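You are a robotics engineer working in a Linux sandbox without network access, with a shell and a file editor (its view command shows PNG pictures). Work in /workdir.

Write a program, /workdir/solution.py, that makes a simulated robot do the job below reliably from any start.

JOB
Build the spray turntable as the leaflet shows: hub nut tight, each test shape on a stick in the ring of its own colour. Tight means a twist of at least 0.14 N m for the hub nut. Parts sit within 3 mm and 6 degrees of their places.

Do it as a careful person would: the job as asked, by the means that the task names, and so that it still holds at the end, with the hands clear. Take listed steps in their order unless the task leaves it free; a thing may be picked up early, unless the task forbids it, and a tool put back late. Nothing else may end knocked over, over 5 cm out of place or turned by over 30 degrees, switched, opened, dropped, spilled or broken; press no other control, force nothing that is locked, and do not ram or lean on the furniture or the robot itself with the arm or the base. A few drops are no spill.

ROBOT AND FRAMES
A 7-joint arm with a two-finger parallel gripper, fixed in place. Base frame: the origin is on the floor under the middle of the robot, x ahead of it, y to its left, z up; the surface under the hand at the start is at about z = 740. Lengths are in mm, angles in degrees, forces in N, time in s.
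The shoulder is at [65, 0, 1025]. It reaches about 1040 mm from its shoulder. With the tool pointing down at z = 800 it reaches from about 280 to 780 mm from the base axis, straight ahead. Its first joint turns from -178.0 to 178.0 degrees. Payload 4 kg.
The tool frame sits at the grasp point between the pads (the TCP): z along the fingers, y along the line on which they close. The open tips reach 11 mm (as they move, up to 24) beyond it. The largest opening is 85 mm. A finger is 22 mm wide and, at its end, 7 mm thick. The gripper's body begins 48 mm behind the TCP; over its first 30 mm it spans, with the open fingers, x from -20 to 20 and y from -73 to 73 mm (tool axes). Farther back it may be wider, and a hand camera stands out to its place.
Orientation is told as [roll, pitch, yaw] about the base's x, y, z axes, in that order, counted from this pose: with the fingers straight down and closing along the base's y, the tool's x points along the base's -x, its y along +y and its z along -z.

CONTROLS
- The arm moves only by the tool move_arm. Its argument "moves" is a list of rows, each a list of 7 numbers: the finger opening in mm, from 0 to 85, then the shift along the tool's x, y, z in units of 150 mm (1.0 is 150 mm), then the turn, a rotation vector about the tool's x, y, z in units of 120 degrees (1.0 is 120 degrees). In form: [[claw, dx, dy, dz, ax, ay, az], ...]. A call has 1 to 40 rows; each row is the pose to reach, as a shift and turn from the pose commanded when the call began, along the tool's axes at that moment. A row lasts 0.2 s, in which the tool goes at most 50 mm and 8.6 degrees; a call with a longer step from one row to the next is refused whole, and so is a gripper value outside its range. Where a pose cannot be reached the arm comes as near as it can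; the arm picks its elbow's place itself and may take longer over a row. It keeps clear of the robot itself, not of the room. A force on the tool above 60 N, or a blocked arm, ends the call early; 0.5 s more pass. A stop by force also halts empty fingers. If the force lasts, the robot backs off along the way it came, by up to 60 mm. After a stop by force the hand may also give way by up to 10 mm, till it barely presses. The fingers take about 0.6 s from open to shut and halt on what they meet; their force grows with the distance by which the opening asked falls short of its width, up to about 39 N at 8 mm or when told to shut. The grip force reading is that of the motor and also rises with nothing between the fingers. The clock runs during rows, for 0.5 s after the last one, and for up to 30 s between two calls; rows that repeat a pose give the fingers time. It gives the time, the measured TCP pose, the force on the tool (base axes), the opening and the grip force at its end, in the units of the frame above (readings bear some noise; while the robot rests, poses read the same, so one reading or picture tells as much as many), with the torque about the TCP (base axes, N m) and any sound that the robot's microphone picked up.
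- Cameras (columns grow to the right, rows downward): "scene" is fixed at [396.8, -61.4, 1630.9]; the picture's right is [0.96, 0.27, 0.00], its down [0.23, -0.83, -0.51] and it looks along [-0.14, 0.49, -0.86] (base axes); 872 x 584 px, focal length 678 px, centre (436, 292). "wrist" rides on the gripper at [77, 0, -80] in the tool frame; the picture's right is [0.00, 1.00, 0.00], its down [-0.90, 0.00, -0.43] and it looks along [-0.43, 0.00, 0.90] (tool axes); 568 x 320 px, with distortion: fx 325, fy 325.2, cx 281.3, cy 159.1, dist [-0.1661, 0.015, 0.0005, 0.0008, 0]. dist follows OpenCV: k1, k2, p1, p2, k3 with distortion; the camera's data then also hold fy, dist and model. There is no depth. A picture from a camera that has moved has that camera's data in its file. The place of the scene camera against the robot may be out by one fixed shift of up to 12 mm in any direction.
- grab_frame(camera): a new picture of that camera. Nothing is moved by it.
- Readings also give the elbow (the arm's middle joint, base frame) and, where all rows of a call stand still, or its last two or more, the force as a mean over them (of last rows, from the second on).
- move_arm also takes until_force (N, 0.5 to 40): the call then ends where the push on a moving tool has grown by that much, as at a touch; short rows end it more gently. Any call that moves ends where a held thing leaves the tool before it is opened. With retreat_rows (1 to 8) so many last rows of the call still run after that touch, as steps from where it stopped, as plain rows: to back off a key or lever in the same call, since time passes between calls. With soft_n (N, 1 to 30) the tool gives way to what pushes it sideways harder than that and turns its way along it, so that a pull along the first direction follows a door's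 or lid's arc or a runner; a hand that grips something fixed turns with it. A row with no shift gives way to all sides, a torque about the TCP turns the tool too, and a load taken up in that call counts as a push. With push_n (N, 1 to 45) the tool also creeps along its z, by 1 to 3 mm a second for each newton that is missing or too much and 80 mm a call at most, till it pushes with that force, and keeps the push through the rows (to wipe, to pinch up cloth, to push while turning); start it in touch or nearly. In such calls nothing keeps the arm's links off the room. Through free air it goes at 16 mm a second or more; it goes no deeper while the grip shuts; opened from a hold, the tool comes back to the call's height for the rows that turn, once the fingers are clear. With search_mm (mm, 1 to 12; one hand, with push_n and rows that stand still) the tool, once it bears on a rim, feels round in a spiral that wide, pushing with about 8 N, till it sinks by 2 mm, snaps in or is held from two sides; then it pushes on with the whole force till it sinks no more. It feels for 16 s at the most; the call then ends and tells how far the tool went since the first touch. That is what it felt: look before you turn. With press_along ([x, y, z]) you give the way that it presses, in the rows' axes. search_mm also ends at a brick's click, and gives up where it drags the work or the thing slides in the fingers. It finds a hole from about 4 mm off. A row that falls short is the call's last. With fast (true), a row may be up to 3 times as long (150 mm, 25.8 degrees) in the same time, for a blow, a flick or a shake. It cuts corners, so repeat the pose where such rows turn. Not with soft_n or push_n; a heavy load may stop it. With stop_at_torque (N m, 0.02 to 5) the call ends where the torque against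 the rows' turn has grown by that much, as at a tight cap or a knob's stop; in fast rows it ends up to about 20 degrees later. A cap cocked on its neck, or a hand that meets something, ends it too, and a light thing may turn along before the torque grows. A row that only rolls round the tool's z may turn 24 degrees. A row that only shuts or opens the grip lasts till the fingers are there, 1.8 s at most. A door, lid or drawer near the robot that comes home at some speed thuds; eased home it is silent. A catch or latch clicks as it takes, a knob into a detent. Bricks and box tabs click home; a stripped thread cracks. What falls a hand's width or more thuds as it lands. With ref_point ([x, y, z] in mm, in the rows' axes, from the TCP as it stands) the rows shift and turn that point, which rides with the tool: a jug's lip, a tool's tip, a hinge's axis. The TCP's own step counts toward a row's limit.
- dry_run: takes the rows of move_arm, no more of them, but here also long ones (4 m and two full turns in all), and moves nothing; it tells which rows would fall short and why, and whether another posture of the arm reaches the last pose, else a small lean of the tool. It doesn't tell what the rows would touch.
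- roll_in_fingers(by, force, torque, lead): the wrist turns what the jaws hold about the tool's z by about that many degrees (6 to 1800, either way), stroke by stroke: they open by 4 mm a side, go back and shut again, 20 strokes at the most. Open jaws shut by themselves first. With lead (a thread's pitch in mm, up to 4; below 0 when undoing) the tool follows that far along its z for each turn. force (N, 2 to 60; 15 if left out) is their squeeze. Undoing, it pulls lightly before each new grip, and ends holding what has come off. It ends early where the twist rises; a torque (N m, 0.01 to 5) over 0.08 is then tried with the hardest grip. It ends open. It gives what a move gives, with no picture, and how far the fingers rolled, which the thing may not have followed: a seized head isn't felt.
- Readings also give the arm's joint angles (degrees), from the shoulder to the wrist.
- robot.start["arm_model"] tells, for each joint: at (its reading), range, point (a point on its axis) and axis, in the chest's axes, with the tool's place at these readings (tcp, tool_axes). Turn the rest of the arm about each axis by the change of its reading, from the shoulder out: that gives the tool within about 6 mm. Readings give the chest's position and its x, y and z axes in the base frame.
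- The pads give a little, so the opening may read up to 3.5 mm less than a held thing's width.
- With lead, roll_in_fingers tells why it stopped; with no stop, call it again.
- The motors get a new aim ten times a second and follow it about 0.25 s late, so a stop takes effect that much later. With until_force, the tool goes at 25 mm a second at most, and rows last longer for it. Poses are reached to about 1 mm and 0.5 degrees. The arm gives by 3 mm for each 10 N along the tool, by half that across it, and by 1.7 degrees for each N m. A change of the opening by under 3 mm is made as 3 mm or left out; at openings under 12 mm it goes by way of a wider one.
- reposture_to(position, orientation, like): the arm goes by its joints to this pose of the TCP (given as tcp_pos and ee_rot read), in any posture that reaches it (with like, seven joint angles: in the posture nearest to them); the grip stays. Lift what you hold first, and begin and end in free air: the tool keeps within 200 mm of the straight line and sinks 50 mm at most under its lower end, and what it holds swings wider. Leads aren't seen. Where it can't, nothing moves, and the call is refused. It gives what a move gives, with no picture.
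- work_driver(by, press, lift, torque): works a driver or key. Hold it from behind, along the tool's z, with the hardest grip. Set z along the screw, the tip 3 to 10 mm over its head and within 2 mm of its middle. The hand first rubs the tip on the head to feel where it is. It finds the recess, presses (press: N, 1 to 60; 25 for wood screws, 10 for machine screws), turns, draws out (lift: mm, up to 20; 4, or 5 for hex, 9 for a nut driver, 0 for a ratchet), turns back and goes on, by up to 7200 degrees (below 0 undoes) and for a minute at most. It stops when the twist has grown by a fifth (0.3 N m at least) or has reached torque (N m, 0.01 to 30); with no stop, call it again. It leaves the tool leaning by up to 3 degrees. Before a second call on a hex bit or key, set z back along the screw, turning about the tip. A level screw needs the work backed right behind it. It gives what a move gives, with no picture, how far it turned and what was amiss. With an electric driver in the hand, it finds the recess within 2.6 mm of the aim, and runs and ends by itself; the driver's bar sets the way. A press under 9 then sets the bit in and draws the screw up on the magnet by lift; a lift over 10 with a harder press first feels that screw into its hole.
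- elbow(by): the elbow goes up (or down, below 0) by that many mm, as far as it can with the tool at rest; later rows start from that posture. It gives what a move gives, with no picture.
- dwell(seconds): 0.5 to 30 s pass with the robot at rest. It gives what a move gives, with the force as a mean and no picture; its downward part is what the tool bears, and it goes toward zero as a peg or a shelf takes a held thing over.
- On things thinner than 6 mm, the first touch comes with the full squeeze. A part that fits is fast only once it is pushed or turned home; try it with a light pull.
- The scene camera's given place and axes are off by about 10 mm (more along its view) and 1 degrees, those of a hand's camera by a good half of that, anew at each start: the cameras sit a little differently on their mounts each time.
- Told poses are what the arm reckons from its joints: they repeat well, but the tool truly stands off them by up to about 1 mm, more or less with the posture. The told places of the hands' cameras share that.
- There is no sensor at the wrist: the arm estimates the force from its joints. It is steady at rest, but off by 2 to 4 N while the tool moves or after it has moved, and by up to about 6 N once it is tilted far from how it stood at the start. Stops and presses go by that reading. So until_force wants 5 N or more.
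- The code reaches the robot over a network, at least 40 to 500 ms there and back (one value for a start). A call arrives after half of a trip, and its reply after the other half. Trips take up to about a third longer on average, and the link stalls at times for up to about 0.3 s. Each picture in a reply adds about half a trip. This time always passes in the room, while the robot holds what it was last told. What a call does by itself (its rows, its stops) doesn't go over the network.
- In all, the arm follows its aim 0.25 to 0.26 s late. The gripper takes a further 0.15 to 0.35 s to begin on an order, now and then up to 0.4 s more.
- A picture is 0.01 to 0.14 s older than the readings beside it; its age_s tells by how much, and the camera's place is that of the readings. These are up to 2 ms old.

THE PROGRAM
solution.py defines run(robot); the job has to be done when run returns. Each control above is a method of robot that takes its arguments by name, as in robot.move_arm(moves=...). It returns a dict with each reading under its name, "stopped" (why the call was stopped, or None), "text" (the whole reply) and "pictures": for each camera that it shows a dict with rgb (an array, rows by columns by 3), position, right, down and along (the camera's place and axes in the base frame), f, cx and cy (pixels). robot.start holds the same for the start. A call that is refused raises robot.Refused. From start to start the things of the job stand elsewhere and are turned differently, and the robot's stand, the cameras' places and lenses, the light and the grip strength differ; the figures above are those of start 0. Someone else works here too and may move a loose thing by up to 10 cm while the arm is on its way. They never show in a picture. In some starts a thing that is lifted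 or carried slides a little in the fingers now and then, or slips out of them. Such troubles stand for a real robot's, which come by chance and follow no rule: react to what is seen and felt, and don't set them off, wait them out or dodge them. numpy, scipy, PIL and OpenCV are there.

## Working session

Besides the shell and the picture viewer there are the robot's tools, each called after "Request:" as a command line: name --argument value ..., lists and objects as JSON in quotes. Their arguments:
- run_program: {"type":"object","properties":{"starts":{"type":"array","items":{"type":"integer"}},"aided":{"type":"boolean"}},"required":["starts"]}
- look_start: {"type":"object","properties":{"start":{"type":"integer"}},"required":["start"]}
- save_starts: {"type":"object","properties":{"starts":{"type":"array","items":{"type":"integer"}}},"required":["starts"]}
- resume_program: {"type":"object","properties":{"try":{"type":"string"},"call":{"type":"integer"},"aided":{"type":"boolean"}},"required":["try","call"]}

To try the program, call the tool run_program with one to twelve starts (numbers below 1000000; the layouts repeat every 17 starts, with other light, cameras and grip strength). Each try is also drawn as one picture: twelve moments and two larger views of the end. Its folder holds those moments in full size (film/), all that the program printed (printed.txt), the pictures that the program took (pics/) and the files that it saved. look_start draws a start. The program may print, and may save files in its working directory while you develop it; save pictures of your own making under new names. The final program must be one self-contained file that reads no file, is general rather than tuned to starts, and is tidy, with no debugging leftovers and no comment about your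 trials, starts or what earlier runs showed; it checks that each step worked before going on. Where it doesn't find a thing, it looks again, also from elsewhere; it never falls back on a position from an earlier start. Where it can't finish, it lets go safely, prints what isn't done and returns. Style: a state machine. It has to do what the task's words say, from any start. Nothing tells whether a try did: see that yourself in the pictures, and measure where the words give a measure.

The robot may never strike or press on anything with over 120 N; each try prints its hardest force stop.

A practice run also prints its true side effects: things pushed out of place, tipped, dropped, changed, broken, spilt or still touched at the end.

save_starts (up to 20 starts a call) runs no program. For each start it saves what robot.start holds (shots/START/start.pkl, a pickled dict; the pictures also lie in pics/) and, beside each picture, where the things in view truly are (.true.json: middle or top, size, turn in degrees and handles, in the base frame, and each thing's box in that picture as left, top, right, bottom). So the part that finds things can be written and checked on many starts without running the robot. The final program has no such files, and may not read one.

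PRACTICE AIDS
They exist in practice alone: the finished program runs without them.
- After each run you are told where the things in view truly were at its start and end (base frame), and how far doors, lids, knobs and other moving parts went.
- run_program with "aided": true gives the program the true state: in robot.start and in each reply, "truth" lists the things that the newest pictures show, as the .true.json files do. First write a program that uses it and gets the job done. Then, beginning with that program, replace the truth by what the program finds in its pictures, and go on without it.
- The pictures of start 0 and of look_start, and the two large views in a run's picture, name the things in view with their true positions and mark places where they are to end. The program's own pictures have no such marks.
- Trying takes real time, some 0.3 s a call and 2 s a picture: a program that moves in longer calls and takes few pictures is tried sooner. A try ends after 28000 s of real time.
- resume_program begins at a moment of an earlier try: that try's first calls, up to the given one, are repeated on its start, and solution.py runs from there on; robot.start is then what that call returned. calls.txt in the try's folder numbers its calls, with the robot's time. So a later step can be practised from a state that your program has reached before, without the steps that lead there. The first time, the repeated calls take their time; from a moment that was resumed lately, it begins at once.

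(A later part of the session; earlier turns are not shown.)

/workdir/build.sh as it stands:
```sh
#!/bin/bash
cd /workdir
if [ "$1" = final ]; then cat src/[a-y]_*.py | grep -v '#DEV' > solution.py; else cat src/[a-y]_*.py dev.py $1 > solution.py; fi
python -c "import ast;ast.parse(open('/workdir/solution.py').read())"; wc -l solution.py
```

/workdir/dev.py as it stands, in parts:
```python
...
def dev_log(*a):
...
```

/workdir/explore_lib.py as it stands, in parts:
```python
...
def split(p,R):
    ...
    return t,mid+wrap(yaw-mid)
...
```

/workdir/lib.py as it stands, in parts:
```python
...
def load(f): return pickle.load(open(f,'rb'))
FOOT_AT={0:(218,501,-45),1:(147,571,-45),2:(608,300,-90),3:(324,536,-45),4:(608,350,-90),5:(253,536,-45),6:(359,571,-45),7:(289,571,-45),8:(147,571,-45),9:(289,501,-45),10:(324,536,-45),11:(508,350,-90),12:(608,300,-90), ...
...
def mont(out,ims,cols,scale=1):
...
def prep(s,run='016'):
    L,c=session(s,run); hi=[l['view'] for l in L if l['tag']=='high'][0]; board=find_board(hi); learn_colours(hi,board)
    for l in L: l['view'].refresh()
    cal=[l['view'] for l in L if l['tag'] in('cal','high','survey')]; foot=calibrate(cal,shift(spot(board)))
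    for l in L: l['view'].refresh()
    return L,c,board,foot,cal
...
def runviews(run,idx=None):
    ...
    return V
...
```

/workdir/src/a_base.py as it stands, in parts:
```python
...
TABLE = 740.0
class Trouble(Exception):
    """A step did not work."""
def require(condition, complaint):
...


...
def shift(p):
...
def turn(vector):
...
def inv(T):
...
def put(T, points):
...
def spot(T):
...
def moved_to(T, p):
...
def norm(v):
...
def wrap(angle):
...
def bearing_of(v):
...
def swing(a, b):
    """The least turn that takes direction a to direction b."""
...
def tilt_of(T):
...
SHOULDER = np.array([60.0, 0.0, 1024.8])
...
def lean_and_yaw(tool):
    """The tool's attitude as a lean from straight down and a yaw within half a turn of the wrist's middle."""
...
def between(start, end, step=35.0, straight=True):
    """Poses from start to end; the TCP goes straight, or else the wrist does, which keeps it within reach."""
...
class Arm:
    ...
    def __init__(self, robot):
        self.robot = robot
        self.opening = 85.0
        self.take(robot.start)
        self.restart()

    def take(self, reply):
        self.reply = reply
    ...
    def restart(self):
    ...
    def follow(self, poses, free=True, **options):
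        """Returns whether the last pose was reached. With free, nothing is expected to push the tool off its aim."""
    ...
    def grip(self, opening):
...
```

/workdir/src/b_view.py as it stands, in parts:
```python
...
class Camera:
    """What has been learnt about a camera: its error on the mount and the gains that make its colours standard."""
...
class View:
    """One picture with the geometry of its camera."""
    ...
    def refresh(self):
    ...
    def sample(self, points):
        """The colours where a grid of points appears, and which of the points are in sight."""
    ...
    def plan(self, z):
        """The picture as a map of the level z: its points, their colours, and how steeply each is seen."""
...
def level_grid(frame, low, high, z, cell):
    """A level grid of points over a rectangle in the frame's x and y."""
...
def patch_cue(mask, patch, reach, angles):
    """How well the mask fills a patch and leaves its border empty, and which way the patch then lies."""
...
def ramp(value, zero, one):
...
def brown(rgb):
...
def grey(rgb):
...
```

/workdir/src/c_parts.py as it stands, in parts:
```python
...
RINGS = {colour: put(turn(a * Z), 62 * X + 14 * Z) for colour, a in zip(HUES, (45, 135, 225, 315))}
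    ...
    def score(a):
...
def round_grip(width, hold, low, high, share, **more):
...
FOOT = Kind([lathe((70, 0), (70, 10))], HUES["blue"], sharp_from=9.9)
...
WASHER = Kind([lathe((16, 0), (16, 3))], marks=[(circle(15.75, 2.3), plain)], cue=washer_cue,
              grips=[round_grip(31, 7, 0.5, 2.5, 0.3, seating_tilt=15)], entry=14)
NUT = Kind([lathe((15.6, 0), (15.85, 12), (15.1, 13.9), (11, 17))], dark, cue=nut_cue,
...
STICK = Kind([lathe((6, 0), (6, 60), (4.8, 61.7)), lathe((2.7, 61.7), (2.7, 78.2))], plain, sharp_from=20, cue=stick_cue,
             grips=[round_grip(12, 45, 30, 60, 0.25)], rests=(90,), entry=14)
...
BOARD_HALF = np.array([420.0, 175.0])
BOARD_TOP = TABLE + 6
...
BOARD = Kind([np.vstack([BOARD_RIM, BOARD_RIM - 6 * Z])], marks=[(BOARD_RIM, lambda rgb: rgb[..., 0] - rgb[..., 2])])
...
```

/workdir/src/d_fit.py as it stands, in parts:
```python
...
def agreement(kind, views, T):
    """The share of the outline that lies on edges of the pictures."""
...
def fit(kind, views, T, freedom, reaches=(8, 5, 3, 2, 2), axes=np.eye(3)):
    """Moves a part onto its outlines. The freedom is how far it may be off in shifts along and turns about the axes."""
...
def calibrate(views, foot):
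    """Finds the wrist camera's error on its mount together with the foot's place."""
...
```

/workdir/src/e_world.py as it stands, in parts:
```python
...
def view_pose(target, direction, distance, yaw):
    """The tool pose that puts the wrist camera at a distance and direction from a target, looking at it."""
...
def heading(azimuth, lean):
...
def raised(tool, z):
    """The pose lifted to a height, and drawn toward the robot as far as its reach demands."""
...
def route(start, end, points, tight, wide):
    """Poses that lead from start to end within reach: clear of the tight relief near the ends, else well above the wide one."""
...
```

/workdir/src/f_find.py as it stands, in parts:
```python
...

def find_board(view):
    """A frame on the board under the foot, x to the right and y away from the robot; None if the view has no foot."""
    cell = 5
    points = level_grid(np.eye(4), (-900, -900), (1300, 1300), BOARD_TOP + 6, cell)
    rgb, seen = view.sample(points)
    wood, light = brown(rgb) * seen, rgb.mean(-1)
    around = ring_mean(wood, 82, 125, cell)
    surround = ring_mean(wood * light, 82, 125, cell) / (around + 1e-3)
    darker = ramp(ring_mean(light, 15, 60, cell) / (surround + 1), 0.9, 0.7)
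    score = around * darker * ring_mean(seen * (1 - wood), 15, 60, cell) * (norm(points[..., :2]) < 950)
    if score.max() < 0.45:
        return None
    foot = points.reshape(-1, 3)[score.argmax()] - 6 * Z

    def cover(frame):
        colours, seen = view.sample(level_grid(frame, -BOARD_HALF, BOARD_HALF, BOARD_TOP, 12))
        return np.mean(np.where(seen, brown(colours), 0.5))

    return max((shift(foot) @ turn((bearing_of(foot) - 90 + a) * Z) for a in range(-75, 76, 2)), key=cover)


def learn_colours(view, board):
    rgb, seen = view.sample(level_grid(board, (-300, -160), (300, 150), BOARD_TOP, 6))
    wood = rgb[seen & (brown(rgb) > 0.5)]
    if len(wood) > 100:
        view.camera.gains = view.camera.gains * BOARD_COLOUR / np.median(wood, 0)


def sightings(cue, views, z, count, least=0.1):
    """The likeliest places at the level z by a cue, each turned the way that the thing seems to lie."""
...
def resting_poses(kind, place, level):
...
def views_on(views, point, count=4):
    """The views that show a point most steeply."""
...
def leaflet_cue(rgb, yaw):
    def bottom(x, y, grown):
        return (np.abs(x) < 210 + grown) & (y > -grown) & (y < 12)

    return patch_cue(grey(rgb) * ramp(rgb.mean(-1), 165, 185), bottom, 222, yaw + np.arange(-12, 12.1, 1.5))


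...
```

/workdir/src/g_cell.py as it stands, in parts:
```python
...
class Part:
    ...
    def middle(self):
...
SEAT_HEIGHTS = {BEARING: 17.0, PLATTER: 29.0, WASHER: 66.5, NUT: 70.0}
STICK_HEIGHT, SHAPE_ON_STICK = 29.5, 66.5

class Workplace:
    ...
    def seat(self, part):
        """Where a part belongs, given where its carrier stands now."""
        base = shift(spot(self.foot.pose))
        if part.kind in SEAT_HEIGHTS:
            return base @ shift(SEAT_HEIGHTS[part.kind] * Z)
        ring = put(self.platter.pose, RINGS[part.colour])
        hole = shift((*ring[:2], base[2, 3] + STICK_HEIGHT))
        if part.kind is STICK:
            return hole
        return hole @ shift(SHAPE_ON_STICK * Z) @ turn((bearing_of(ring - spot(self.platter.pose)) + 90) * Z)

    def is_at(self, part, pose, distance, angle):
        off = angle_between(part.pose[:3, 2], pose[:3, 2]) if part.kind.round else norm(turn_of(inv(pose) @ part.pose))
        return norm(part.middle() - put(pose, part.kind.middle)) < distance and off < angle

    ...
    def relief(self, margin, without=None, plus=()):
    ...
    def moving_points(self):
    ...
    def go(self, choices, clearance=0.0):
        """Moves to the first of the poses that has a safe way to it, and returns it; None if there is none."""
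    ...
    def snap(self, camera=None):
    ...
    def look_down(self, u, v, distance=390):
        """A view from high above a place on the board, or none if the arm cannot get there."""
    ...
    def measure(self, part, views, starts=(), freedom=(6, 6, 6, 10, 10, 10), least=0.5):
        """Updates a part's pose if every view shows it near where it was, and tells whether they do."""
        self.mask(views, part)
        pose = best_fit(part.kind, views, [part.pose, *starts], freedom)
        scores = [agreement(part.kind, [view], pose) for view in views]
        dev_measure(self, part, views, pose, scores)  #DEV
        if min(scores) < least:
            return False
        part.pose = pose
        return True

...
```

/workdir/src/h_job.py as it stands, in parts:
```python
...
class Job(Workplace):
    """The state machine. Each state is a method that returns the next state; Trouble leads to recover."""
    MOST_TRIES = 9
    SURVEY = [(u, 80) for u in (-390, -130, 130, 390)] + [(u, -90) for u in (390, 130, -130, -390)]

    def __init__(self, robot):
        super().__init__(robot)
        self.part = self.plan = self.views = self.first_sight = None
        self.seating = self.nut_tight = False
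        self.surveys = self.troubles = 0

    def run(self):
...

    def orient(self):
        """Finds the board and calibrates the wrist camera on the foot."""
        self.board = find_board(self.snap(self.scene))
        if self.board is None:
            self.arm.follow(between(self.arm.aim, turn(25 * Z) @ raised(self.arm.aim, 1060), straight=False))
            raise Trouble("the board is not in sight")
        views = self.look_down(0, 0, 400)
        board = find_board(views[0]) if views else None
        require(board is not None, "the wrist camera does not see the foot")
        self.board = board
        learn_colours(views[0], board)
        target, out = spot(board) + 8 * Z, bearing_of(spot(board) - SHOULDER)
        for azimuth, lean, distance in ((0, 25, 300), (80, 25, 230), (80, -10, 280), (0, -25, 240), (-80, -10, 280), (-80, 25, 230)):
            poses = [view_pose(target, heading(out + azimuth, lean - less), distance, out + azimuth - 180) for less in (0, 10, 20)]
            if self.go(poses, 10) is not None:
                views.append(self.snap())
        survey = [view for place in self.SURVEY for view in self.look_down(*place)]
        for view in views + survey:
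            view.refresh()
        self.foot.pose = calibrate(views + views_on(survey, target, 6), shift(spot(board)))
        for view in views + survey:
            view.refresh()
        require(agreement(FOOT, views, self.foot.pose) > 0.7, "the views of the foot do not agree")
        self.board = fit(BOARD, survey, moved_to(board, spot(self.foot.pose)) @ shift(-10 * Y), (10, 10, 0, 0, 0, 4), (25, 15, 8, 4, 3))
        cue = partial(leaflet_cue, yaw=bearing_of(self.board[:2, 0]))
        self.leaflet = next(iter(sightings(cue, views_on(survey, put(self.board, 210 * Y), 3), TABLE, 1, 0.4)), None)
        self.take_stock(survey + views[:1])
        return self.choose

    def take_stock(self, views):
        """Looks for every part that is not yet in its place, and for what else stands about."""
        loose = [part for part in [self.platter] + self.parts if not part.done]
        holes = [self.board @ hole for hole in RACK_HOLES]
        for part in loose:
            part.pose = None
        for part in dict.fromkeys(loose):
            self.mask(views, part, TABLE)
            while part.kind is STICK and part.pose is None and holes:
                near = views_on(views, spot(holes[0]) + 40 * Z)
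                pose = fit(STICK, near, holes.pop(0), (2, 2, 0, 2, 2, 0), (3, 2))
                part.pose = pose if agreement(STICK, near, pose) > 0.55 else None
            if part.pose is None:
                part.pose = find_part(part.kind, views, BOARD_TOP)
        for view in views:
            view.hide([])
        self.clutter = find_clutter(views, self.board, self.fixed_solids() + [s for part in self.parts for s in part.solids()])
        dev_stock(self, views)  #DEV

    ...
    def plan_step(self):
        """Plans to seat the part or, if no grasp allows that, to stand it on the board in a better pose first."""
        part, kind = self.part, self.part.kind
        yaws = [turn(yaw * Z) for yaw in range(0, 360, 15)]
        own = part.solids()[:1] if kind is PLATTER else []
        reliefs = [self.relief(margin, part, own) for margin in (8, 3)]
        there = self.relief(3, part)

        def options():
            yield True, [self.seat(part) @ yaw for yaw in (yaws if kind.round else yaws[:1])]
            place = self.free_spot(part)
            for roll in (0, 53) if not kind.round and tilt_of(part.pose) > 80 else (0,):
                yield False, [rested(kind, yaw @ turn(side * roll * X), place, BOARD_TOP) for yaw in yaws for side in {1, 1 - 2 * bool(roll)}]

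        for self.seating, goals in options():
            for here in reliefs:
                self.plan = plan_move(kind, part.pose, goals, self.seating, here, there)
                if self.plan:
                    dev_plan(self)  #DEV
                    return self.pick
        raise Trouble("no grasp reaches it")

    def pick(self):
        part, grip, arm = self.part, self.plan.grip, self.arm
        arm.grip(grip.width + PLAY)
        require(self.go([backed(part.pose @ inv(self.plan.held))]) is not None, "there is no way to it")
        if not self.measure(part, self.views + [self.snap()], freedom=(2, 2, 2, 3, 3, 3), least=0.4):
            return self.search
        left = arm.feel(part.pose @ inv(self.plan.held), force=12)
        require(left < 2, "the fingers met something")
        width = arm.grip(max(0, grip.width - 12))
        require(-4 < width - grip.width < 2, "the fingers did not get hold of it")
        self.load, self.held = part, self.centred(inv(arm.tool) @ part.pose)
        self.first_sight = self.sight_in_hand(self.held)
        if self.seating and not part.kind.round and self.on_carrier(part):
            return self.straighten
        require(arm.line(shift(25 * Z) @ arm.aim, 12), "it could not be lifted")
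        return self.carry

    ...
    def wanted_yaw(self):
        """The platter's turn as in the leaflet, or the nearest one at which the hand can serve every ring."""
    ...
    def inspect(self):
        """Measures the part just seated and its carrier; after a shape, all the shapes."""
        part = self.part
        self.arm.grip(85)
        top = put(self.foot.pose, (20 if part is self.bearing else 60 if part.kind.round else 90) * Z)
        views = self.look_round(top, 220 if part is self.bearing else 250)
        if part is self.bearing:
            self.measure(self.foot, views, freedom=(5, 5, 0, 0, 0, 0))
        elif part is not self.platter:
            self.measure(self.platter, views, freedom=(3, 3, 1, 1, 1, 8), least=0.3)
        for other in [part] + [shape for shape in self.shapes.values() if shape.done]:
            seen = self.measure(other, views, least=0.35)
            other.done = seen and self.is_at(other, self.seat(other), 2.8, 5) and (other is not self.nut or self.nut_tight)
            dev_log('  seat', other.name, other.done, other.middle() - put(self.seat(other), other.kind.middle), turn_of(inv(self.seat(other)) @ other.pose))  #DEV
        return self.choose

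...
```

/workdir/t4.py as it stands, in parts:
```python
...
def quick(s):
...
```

View /workdir/v/a.png

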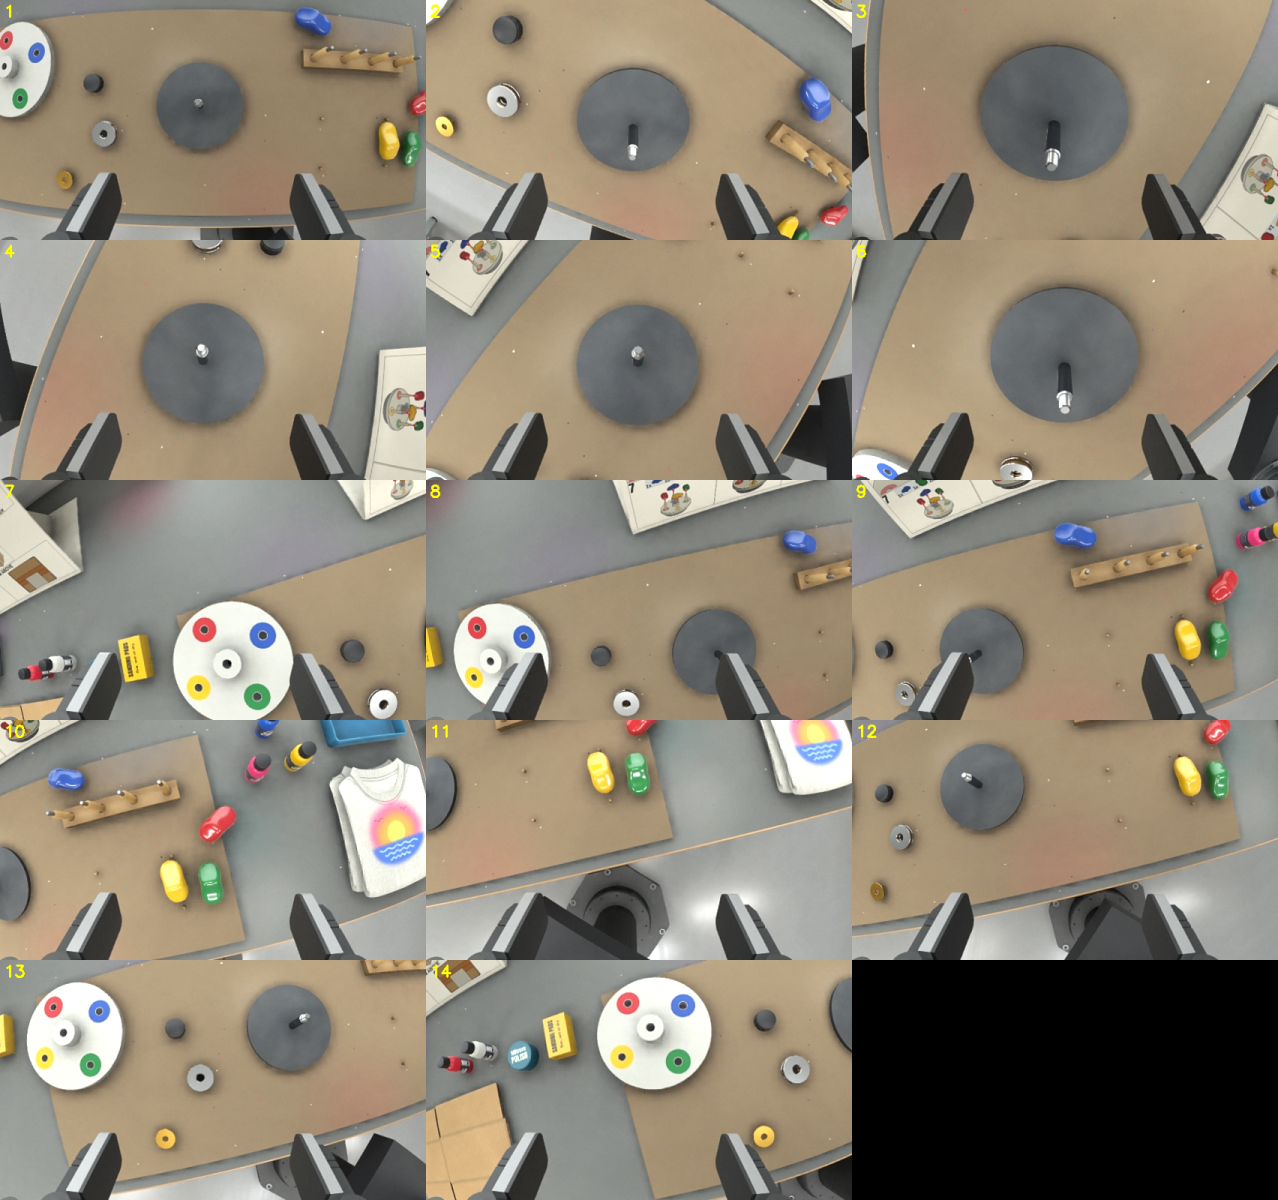

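```bash
cd /workdir; python - <<'EOF'
s=open('src/f_find.py').read()
a=s.index("    foot = points.reshape"); b=s.index("def learn_colours")
s=s[:a]+'''    return points.reshape(-1, 3)[score.argmax()] - 6 * Z


def board_frame(views, foot):
    """The frame of the board that lies under the foot, with x to the right and y away from the robot."""
    def cover(frame):
        samples = [view.sample(level_grid(frame, -BOARD_HALF, BOARD_HALF, BOARD_TOP, 12)) for view in views]
        return sum(np.sum(seen * (brown(rgb) - 0.2)) for rgb, seen in samples)

    return max((shift(foot) @ turn((bearing_of(foot) - 90 + a) * Z) @ shift(-10 * Y) for a in range(-75, 76)), key=cover)


'''+s[b:]
s=s.replace('''def find_board(view):
    """A frame on the board under the foot, x to the right and y away from the robot; None if the view has no foot."""''','''def find_foot(view):
    """Where the dark foot stands on the brown board, or None."""''')
open('src/f_find.py','w').write(s)

s=open('src/h_job.py').read()
a=s.index('    def orient'); b=s.index('    def take_stock')
s=s[:a]+'''    def orient(self):
        """Finds the board with the scene camera, moving the arm aside if it is in the way."""
        view = self.snap(self.scene)
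        foot = find_foot(view)
        if foot is None:
            aside = turn((40 if bearing_of(spot(self.arm.aim)) < 60 else -70) * Z) @ raised(self.arm.aim, 1100)
            self.arm.follow(between(self.arm.aim, raised(self.arm.aim, 1100)) + between(raised(self.arm.aim, 1100), aside))
            raise Trouble("the foot is not in sight")
        self.board = board_frame([view], foot)
        return self.survey

    def survey(self):
        """Views the foot from all sides and the table from above; these views also calibrate the wrist camera."""
        views = self.look_down(0, 0, 400)
        foot = find_foot(views[0]) if views else None
        require(foot is not None, "the wrist camera does not see the foot")
        self.board = moved_to(self.board, foot) @ shift(-10 * Y)
        learn_colours(views[0], self.board)
        views[0].refresh()
        out = bearing_of(foot - SHOULDER)
        for azimuth, lean, distance in ((0, 25, 300), (80, 25, 230), (80, -10, 280), (-80, -10, 280), (-80, 25, 230)):
            poses = [view_pose(foot + 8 * Z, heading(out + azimuth, lean - less), distance, out + azimuth - 180) for less in (0, 10, 20)]
            if self.go(poses, 10) is not None:
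                views.append(self.snap())
        above = [view for place in self.SURVEY for view in self.look_down(*place)]
        self.foot.pose = calibrate(views + views_on(above, foot, 6), shift(foot))
        for view in views + above:
            view.refresh()
        self.board = fit(BOARD, above, board_frame(above, spot(self.foot.pose)), (10, 10, 0, 0, 0, 4), (15, 8, 4, 3))
        require(min(agreement(FOOT, views, self.foot.pose), agreement(BOARD, above, self.board)) > 0.55, "the views do not agree")
        cue = partial(leaflet_cue, yaw=bearing_of(self.board[:2, 0]))
        self.leaflet = next(iter(sightings(cue, views_on(above, put(self.board, 210 * Y), 3), TABLE, 1, 0.4)), None)
        self.take_stock(above + views[:1])
        return self.choose

'''+s[b:]
s=s.replace("SURVEY = [(u, 80) for u in (-390, -130, 130, 390)] + [(u, -90) for u in (390, 130, -130, -390)]","SURVEY = [(u, 100) for u in (-390, -130, 130, 390)] + [(u, -70) for u in (390, 130, -130, -390)]")
s=s.replace("other.done = seen and self.is_at(other, self.seat(other), 2.8, 5) and","other.done = seen and self.is_at(other, self.seat(other), 2.8, 8 if other is self.bearing else 5) and")
s=s.replace('''        require(-4 < width - grip.width < 2,''','''        dev_log('  width', width)  #DEV
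        require(-4.5 < width - grip.width < 2,''')
s=s.replace('''            yield True, [self.seat(part) @ yaw for yaw in (yaws if kind.round else yaws[:1])]''','''            seat = self.seat(part)
            upright = moved_to(swing(seat[:3, 2], Z) @ seat, spot(seat))
            yield True, [upright @ yaw for yaw in (yaws if kind.round else yaws[:1])]''')
open('src/h_job.py','w').write(s)

s=open('src/g_cell.py').read()
a=s.index('        base = shift(spot(self.foot.pose))'); b=s.index('    def is_at')
s=s[:a]+'''        if part.kind in SEAT_HEIGHTS:
            return shift(spot(self.foot.pose) + SEAT_HEIGHTS[part.kind] * Z)
        ring = RINGS[part.colour]
        hole = self.platter.pose @ shift(ring - HOLE_DEPTH * Z)
        return hole if part.kind is STICK else hole @ shift(SHAPE_ON_STICK * Z) @ turn((bearing_of(ring) + 90) * Z)

'''+s[b:]
s=s.replace("STICK_HEIGHT, SHAPE_ON_STICK = 29.5, 66.5","HOLE_DEPTH, SHAPE_ON_STICK = 13.5, 66.5")
open('src/g_cell.py','w').write(s)
s=open('src/c_parts.py').read()
s=s.replace("round_grip(31, 7, 0.5, 2.5, 0.3, seating_tilt=15)","round_grip(31, 7, 0.3, 2.5, 1.0, seating_tilt=15)")
open('src/c_parts.py','w').write(s)
s=open('lib.py').read()
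s=s.replace("board=find_board(hi)","board=board_frame([hi],find_foot(hi))")
open('lib.py','w').write(s)
EOF
python - <<'EOF'
from lib import *
E=[]
for s in range(34):
    d=load(f'shots/{s}/start.pkl'); v=View(Camera('scene'),d['pictures']['scene'],None,85); f=find_foot(v); B=board_frame([v],f)
    E.append((norm(f[:2]-FOOT_AT[s%17][:2]),wrap(bearing_of(B[:2,0])-FOOT_AT[s%17][2])))
print(np.round(E).T)
EOF
./build.sh
```

```text
[[29. 41. 10. 13. 16. 47. 13. 19. 27. 49. 33. 13. 24. 17. 38.  8. 38. 58.  9. 16. 18. 38. 24. 13.  6. 33.  9. 21. 40. 13. 17. 18. 43. 30.]
 [-2. -3.  0. -2. -3. -1.  4. -2. -2. -2. -3. -4. -5. -2. -3.  1. -1. -5. -0. -1. -0.  1. -1. -3. -2. -3. -3. -3. -2. -3. -2. -3.  4. -2.]]
1390 solution.py
```

Request:
run_program --starts '[0,9]' --aided true

```text
start 0: the program ran to its end; ended at 1038 s after 418 calls; force stops 0; side effects: none; picture: runs/019_start0/film.png
truly, at the start (base frame, mm): thrust bearing middle [72.0, 580.0, 752.0], turned 160.0 degrees; platter middle [20.0, 799.0, 764.0], turned -157.0 degrees; washer middle [-39.0, 576.0, 755.0], turned -45.0 degrees; holding stick middle [407.0, 425.0, 785.0], turned -45.0 degrees; test shape middle [521.0, 214.0, 763.0], turned -15.0 degrees; holding stick middle [446.0, 386.0, 785.0], turned -45.0 degrees; test shape middle [410.0, 225.0, 763.0], turned 50.0 degrees; holding stick middle [485.0, 347.0, 785.0], turned -45.0 degrees; test shape middle [438.0, 175.0, 763.0], turned -139.0 degrees; holding stick middle [524.0, 308.0, 785.0], turned -45.0 degrees; test shape middle [453.0, 467.0, 763.0], turned -67.0 degrees; hub nut middle [117.0, 655.0, 754.0], turned -51.0 degrees; turntable foot middle [218.0, 501.0, 786.0], turned -45.0 degrees;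 turntable board middle [211.0, 494.0, 750.0], turned -45.0 degrees
truly, at the end (base frame, mm): platter middle [218.0, 500.0, 793.0], turned -179.0 degrees; washer middle [-39.0, 576.0, 755.0], turned -45.0 degrees; holding stick middle [407.0, 425.0, 785.0], turned -45.0 degrees; test shape middle [521.0, 214.0, 763.0], turned -15.0 degrees; holding stick middle [446.0, 386.0, 785.0], turned -45.0 degrees; test shape middle [410.0, 225.0, 763.0], turned 50.0 degrees; holding stick middle [485.0, 347.0, 785.0], turned -45.0 degrees; test shape middle [438.0, 175.0, 763.0], turned -139.0 degrees; holding stick middle [524.0, 308.0, 785.0], turned -45.0 degrees; test shape middle [453.0, 467.0, 763.0], turned -67.0 degrees; hub nut middle [117.0, 655.0, 754.0], turned -51.0 degrees; pad box middle [-58.0, 939.0, 754.0], turned 43.0 degrees
truly, parts that move: brown carton right wall turns from 90 (shut) to 0 (open) degrees: 2 at the start, 2 to 2 on the way, 2 at the end; brown carton right top flap turns from 90 (shut) to 0 (open) degrees: -0 at the start, -0 to -0 on the way, -0 at the end; brown carton back wall turns from 90 (shut) to 0 (open) degrees: 178 at the start, 178 to 178 on the way, 178 at the end; brown carton back bottom flap turns from 90 (shut) to 0 (open) degrees: 0 at the start, 0 to 0 on the way, 0 at the end; brown carton right bottom flap turns from 90 (shut) to 0 (open) degrees: -0 at the start, -0 to -0 on the way, -0 at the end
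thrust bearing: the arm was stopped on its way
washer: no grasp reaches it
washer: no grasp reaches it
washer: the arm was stopped on its way
washer: no grasp reaches it
washer: no grasp reaches it
washer: the arm was stopped on its way
washer: no grasp reaches it
washer: no grasp reaches it
washer: the arm was stopped on its way
washer: no grasp reaches it
washer: no grasp reaches it
washer: the arm was stopped on its way
washer: no grasp reaches it
Not done: washer, hub nut, stick for the green ring, stick for the blue ring, stick for the red ring, stick for the yellow ring, green shape, blue shape, red shape, yellow shape

start 9: the program ran to its end; ended at 760 s after 316 calls; force stops 0; side effects: none; picture: runs/019_start9/film.png
truly, at the start (base frame, mm): thrust bearing middle [255.0, 366.0, 752.0], turned 149.0 degrees; platter middle [144.0, 712.0, 764.0], turned 138.0 degrees; washer middle [32.0, 576.0, 755.0], turned -45.0 degrees; holding stick middle [478.0, 425.0, 785.0], turned -45.0 degrees; test shape middle [634.0, 364.0, 763.0], turned -52.0 degrees; holding stick middle [517.0, 386.0, 785.0], turned -45.0 degrees; test shape middle [453.0, 489.0, 763.0], turned 29.0 degrees; holding stick middle [555.0, 347.0, 785.0], turned -45.0 degrees; test shape middle [402.0, 389.0, 763.0], turned -28.0 degrees; holding stick middle [594.0, 308.0, 785.0], turned -45.0 degrees; test shape middle [580.0, 110.0, 754.0], turned -169.0 degrees; hub nut middle [-100.0, 640.0, 754.0], turned 158.0 degrees; ink middle [695.0, 207.0, 777.0], turned -45.0 degrees; thinner middle [748.0, 161.0, 777.0], turned -45.0 degrees
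truly, at the end (base frame, mm): platter middle [289.0, 501.0, 793.0], turned 120.0 degrees; washer middle [32.0, 576.0, 755.0], turned -45.0 degrees; holding stick middle [478.0, 425.0, 785.0], turned -45.0 degrees; test shape middle [634.0, 364.0, 763.0], turned -52.0 degrees; holding stick middle [517.0, 386.0, 785.0], turned -45.0 degrees; test shape middle [453.0, 489.0, 763.0], turned 29.0 degrees; holding stick middle [555.0, 347.0, 785.0], turned -45.0 degrees; test shape middle [402.0, 389.0, 763.0], turned -28.0 degrees; holding stick middle [594.0, 308.0, 785.0], turned -45.0 degrees; hub nut middle [-100.0, 640.0, 754.0], turned 158.0 degrees; pad box middle [13.0, 939.0, 754.0], turned 43.0 degrees
truly, parts that move: brown carton right bottom flap turns from 90 (shut) to 0 (open) degrees: -0 at the start, -0 to -0 on the way, -0 at the end; brown carton right wall turns from 90 (shut) to 0 (open) degrees: 2 at the start, 2 to 2 on the way, 2 at the end; brown carton right top flap turns from 90 (shut) to 0 (open) degrees: -0 at the start, -0 to -0 on the way, -0 at the end
washer: no grasp reaches it
washer: no grasp reaches it
washer: no grasp reaches it
washer: no grasp reaches it
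washer: no grasp reaches it
washer: no grasp reaches it
washer: no grasp reaches it
washer: no grasp reaches it
washer: no grasp reaches it
Not done: washer, hub nut, stick for the green ring, stick for the blue ring, stick for the red ring, stick for the yellow ring, green shape, blue shape, red shape, yellow shape
```

```bash
cd /workdir; grep -n -B3 -A3 "stopped on its way" runs/019_start0/log.txt | head -24 | cut -c1-160; grep stock runs/019_start*/log.txt | cut -c1-200; head -5 runs/019_start0/calls.txt | cut -c1-200; grep -i -c reach runs/019_start0/calls.txt; ls runs/019_start0
```

```text
9-[102] PICK thrust bearing  (view 18)
10-  measure thrust bearing [ 72.2 580.5 752.3] tilt 1.0 yaw -0.4 0.86 0.94 0.88 0.00 err [ 65.2 -27.5   0.3] tilt 0 yaw 166.0
11-[109] SEARCH thrust bearing  (view 19)
12:TROUBLE the arm was stopped on its way
13-[138] RECOVER thrust bearing  (view 26)
14-[141] SEARCH thrust bearing  (view 26)
15-  stock cam [ 1.5 -4.  -0.1 -0.4  0.5 -0.1] foot [217.9 501.  745.9] leaflet [114.9 251.6  -5.9] missing []
--
63-TROUBLE no grasp reaches it
64-[405] RECOVER washer  (view 66)
65-[413] SEARCH washer  (view 66)
66:TROUBLE the arm was stopped on its way
67-[440] RECOVER washer  (view 73)
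68-[443] SEARCH washer  (view 73)
69-  stock cam [ 1.5 -4.  -0.1 -0.4  0.5 -0.1] foot [217.9 501.1 745.9] leaflet [114.9 251.6  -5.9] missing []
--
82-TROUBLE no grasp reaches it
83-[569] RECOVER washer  (view 95)
84-[577] SEARCH washer  (view 95)
85:TROUBLE the arm was stopped on its way
86-[605] RECOVER washer  (view 102)
87-[608] SEARCH washer  (view 102)
88-  stock cam [ 1.5 -4.  -0.1 -0.4  0.5 -0.1] foot [217.9 501.1 745.9] leaflet [114.9 251.6  -5.9] missing []
--
runs/019_start0/log.txt:  stock cam [ 1.5 -4.  -0.1 -0.4  0.5 -0.1] foot [217.9 501.  745.9] leaflet [114.9 251.6  -5.9] missing []
runs/019_start0/log.txt:  stock cam [ 1.5 -4.  -0.1 -0.4  0.5 -0.1] foot [217.9 501.  745.9] leaflet [114.9 251.6  -5.9] missing []
runs/019_start0/log.txt:  stock cam [ 1.5 -4.  -0.1 -0.4  0.5 -0.1] foot [217.9 501.1 745.9] leaflet [114.9 251.6  -5.9] missing []
runs/019_start0/log.txt:  stock cam [ 1.5 -4.  -0.1 -0.4  0.5 -0.1] foot [217.9 501.1 745.9] leaflet [114.9 251.6  -5.9] missing []
runs/019_start0/log.txt:  stock cam [ 1.5 -4.  -0.1 -0.4  0.5 -0.1] foot [217.9 501.1 745.9] leaflet [114.9 251.6  -5.9] missing []
runs/019_start0/log.txt:  stock cam [ 1.5 -4.  -0.1 -0.4  0.5 -0.1] foot [217.9 501.1 745.9] leaflet [114.9 251.6  -5.9] missing []
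runs/019_start0/log.txt:  stock cam [ 1.5 -4.  -0.1 -0.4  0.5 -0.1] foot [217.9 501.1 745.9] leaflet [114.9 251.6  -5.9] missing []
runs/019_start0/log.txt:  stock cam [ 1.5 -4.  -0.1 -0.4  0.5 -0.1] foot [217.9 501.1 745.9] leaflet [114.9 251.6  -5.9] missing []
runs/019_start0/log.txt:  stock cam [ 1.5 -4.  -0.1 -0.4  0.5 -0.1] foot [217.9 501.1 745.9] leaflet [114.9 251.6  -5.9] missing []
runs/019_start0/log.txt:  stock cam [ 1.5 -4.  -0.1 -0.4  0.5 -0.1] foot [217.9 501.1 745.9] leaflet [114.9 251.6  -5.9] missing []
runs/019_start0/log.txt:  stock cam [ 1.5 -4.  -0.1 -0.4  0.5 -0.1] foot [217.9 501.1 745.9] leaflet [114.9 251.6  -5.9] missing []
runs/019_start9/log.txt:  stock cam [ 1.6  5.6 -1.2  0.1  0.3  0.2] foot [288.5 500.1 746. ] leaflet None missing []
runs/019_start9/log.txt:  stock cam [ 1.6  5.6 -1.2  0.1  0.3  0.2] foot [288.6 500.1 746. ] leaflet None missing []
runs/019_start9/log.txt:  stock cam [ 1.6  5.6 -1.2  0.1  0.3  0.2] foot [288.6 500.1 746. ] leaflet None missing ['hub nut']
runs/019_start9/log.txt:  stock cam [ 1.6  5.6 -1.2  0.1  0.3  0.2] foot [288.6 500.1 746. ] leaflet None missing []
runs/019_start9/log.txt:  stock cam [ 1.6  5.6 -1.2  0.1  0.3  0.2] foot [288.6 500.1 746. ] leaflet None missing []
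runs/019_start9/log.txt:  stock cam [ 1.6  5.6 -1.2  0.1  0.3  0.2] foot [288.6 500.1 746. ] leaflet None missing ['hub nut']
runs/019_start9/log.txt:  stock cam [ 1.6  5.6 -1.2  0.1  0.3  0.2] foot [288.6 500.1 746. ] leaflet None missing []
runs/019_start9/log.txt:  stock cam [ 1.6  5.6 -1.2  0.1  0.3  0.2] foot [288.6 500.1 746. ] leaflet None missing []
runs/019_start9/log.txt:  stock cam [ 1.6  5.6 -1.2  0.1  0.3  0.2] foot [288.6 500.1 746. ] leaflet None missing ['hub nut']
runs/019_start9/log.txt:  stock cam [ 1.6  5.6 -1.2  0.1  0.3  0.2] foot [288.6 500.1 746. ] leaflet None missing []
1 0.2 s grab_frame
2 6.5 s move_arm
3 6.8 s grab_frame
4 10.6 s move_arm
5 10.9 s grab_frame
0
calls.txt
film
film.png
fits.pkl
log.txt
pics
printed.txt
relief.png
solution.py
views.pkl
```

View /workdir/runs/019_start9/relief.png

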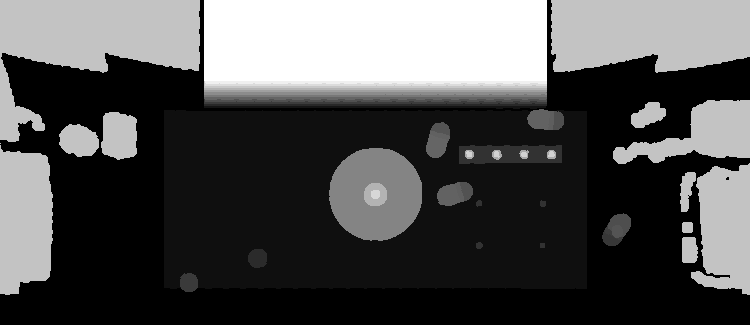

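```bash
cd /workdir; python - <<'EOF'
from lib import *
V=runviews('019_start9',range(1,15)); ab=[V[i] for i in range(7,15)]; B=fit(BOARD,ab,board_frame(ab,np.array([288.6,500.1,746])),(10,10,0,0,0,4),(15,8,4,3))
ims=[]
for v in views_on(ab,put(B,210*Y),3):
    p,rgb,st=v.plan(TABLE); sc,an=leaflet_cue(rgb,bearing_of(B[:2,0])); print((sc*st).max(),sc.max()); ims+=[v.rgb,255*grey(v.rgb)*ramp(v.rgb.mean(-1),165,185)]
mont('v/a.png',ims,2,0.8)
EOF
```

```text
0.21177954863702578 0.224754
0.3418666708462067 0.37443036
0.17265636901579992 0.17290665
```

View /workdir/v/a.png

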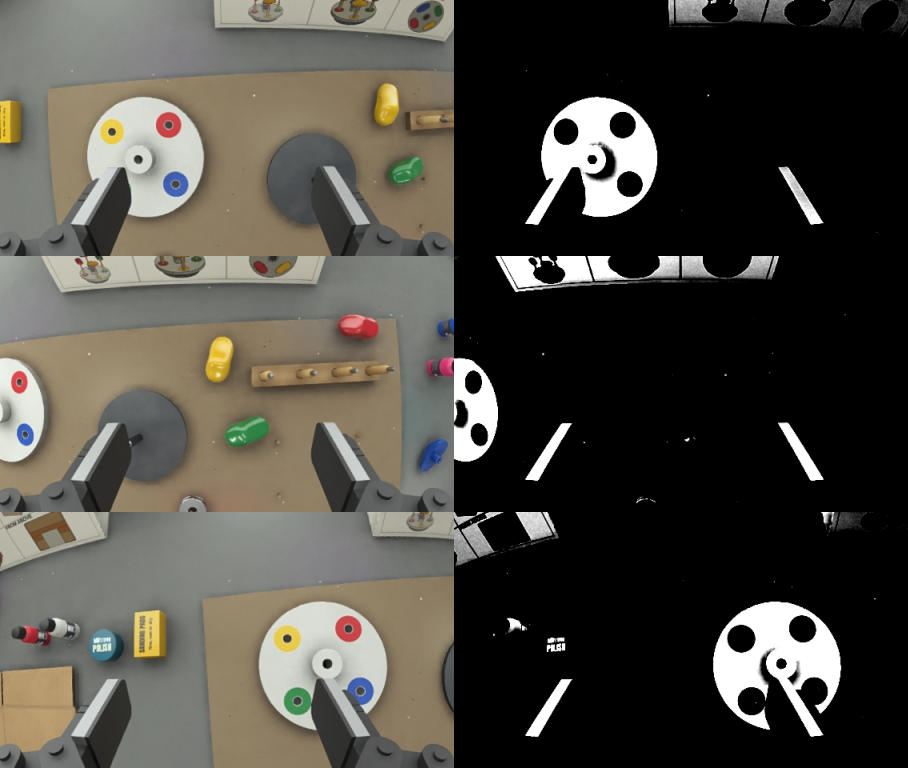

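```bash
cd /workdir; python - <<'EOF'
s=open('src/f_find.py').read()
s=s.replace("patch_cue(grey(rgb) * ramp(rgb.mean(-1), 165, 185), bottom","patch_cue(np.log(np.clip(rgb.min(-1), 90, 220)), bottom")
open('src/f_find.py','w').write(s)
s=open('src/a_base.py').read()
s=s.replace('''                self.restart()
                return False
            self.aim = end''','''                dev_log('  STOP', self.reply['stopped'], self.reply['text'][-420:], 'to', spot(end), lean_and_yaw(end))  #DEV
                self.restart()
                return False
            self.aim = end''')
open('src/a_base.py','w').write(s)
s=open('src/h_job.py').read()
s=s.replace("upright = moved_to(swing(seat[:3, 2], Z) @ seat, spot(seat))","upright = moved_to(swing(seat[:3, 2], Z) @ seat, spot(seat) + 2.5 * Z * (kind is WASHER))")
s=s.replace("TABLE, 1, 0.4)), None)","TABLE, 1, 0.15)), None)")
open('src/h_job.py','w').write(s)
EOF
python - <<'EOF'
from t4 import *
def dev_log(*a): pass
for run,f in (('019_start9',(288.6,500.1,746)),('019_start0',(218,501,746))):
    V=runviews(run,range(1,15)); ab=[V[i] for i in range(7,15)]; B=fit(BOARD,ab,board_frame(ab,np.array(f,float)),(10,10,0,0,0,4),(15,8,4,3))
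    for v in views_on(ab,put(B,210*Y),3):
        p,rgb,st=v.plan(TABLE); sc,an=leaflet_cue(rgb,bearing_of(B[:2,0])); i=(sc*st).argmax(); print('%.2f'%(sc*st).max(),put(inv(B),p.reshape(-1,3)[i]),an.ravel()[i],end=' | ')
    print()
EOF
cat > tplan.py <<'EOF'
from t4 import *
import lib,types
G=lib.__dict__
for n in ('dev_log','dev_plan','dev_stock','dev_measure'): G[n]=lambda *a:None
class Fake:
    Refused=KeyError
    def __init__(s,st): s.start=load(f'shots/{st}/start.pkl')
for s in map(int,sys.argv[1:]):
    L,c,board,foot=quick(s); V=[l['view'] for l in L if l['tag'] in('survey','high')]
    job=Job(Fake(s)); job.foot.pose=foot; job.board=fit(BOARD,V,board_frame(V,spot(foot)),(10,10,0,0,0,4),(15,8,4,3))
    lf=[t for l in L for t in l['truth'] if 'leaflet' in t['name']]; lf=min(lf,key=lambda t:norm(np.array(t['centre'])-put(job.board,300*Y)))
    job.leaflet=shift([*lf['centre'][:2],TABLE])@turn(lf['yaw']*Z)@shift(-76*Y)
    job.take_stock(V); job.clutter=job.clutter[(np.abs(put(inv(job.board),job.clutter)[:,0])>500)&(put(inv(job.board),job.clutter)[:,1]>0)]
    out=[]
    for part in job.parts:
        if part.pose is None: out.append(part.name+' MISSING'); part.pose=job.seat(part); continue
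        tags={l['tag'] for l in L if l['tag'][-1].isdigit()}; tag=min(tags,key=lambda t:norm(np.array(t.split()[-2:],float)-part.middle()[:2]))
        if part.kind is not STICK:
            place=shift(part.middle())@turn(bearing_of(part.pose[:2,0])*Z)
            job.measure(part,[l['view'] for l in L if l['tag']==tag][:2],[] if part.kind.round else resting_poses(part.kind,place,744))
        job.part=part; o=part.name[:6]+'(%.0f)'%tilt_of(part.pose); t0=time.time()
        for k in range(4):
            try: job.plan_step()
            except Trouble as e: o+=' FAIL'; break
            p=job.plan; a,b=part.pose@inv(p.held),p.goal@inv(p.held); o+=' %s%d:%.0f>%.0f'%('S' if job.seating else 'stage',p.grip.width,180-tilt_of(a),180-tilt_of(b))
            job.load,job.held=part,p.held; job.arm.width=p.grip.width
            if not route(shift(25*Z)@a,shift(((part.kind.entry if job.seating else 0)+12)*Z)@b,job.moving_points(),job.relief(3),job.relief(12)): o+='NOROUTE'
            job.load=None; part.pose=p.goal
            if job.seating: break
        if time.time()-t0>4: o+=' %.0fs'%(time.time()-t0)
        if part is job.platter: part.pose=shift(spot(part.pose))@turn(job.wanted_yaw()*Z); o+=' yaw%+.0f'%(job.wanted_yaw()-bearing_of(job.board[:2,0]))
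        out.append(o)
    print(s,' | '.join(out))
EOF
python tplan.py 1 6 9 14 2 8 11 4
```

```text
0.34 [ 73.33 243.3   -6.  ] -48.03584852848469 | 0.43 [-162.24  -21.24   -6.  ] -39.03584852848469 | 0.31 [-45.14 -18.11  -6.  ] -33.03584852848469 | 
0.57 [116.87 250.95  -6.  ] -38.974593573148006 | 0.55 [114.89 251.65  -6.  ] -38.974593573148006 | 0.51 [122.56 252.6   -6.  ] -38.974593573148006 | 
1 thrust(1) S41:1>0 | platte(0) S39:10>10 yaw+0 | washer(0) S31:10>10 | hub nu(1) S31:1>0 | stick (1) S12:1>0 | stick (0) S12:0>0 | stick (1) S12:1>0 | stick (0) S12:0>0 | green (1) S34:1>0 | blue s(1) S34:1>0 | red sh(53) stage68:3>50 S34:0>0 | yellow(26) S34:14>15
6 thrust(1) S41:1>0 | platte(0) S39:30>30 yaw+0 | washer(3) S31:3>0 | hub nu(2) S31:2>0 | stick (0) S12:0>0 | stick (0) S12:0>0 | stick (0) S12:0>0 | stick (0) S12:0>0 | green (54) FAIL | blue s(1) S34:1>0 | red sh(2) S34:2>0 | yellow(2) S34:2>0
9 thrust(1) S41:1>0 | platte(0) S39:0>0 yaw+0 | washer(1) S31:1>0 | hub nu(3) S31:3>0 | stick (0) S12:0>0 | stick (0) S12:0>0 | stick (1) S12:1>0 | stick (0) S12:0>0 | green (1) S34:1>0 | blue s(155) FAIL | red sh(1) S34:1>0 | yellow(2) S34:2>0
14 thrust(2) S41:2>0 | platte(0) S39:0>0 yaw+0 | washer(4) S31:7>10 | hub nu(1) S31:1>0 | stick (1) S12:1>0 | stick (0) S12:0>0 | stick (0) S12:0>0 | stick (0) S12:0>0 | green (54) stage68:4>50 S34:0>0 | blue s(0) S34:0>0 | red sh(1) S34:10>10 | yellow(2) S34:2>0
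2 thrust(1) S41:15>15 | platte(0) S39:35>35 yaw+0 | washer(3) S31:3>0 | hub nut MISSING | stick (1) S12:1>0 | stick (0) S12:0>0 | stick (0) S12:0>0 | stick (0) S12:0>0 | green (1) S34:1>0 | blue s(1) S34:1>0 | red sh(1) S34:1>0 | yellow(0) S34:0>0
8 thrust(2) S41:2>0 | platte(0) S39:15>15 yaw+0 | washer(1) S31:1>0 | hub nut MISSING | stick (1) S12:1>0 | stick (0) S12:0>0 | stick (0) S12:0>0 | stick (0) S12:0>0 | green (1) S34:1>0 | blue s(5) S34:5>0 | red sh(1) S34:1>0 | yellow(2) S34:2>0
11 thrust(14) S41:4>10 | platte(0) S39:0>0 yaw+0 | washer(1) S31:1>0 | hub nu(2) stage31:13>15 S31:0>0 | stick (1) S12:1>0 | stick (1) S12:1>0 | stick (1) S12:1>0 | stick (1) S12:1>0 | green (1) S34:1>0 | blue s(1) S34:1>0 | red sh(1) S34:16>15NOROUTE | yellow(0) S34:0>0
4 thrust(1) S41:11>10 | platte(0) S39:45>45 yaw+9 | washer(3) S31:10>10 | hub nu(2) S31:2>0 | stick (0) S12:0>0 | stick (0) S12:0>0 | stick (1) S12:1>0 | stick (1) S12:1>0 | green (2) S34:2>0 | blue s(1) stage34:1>0 S34:5>5 | red sh(4) S34:4>0 | yellow(2) S34:2>0
```

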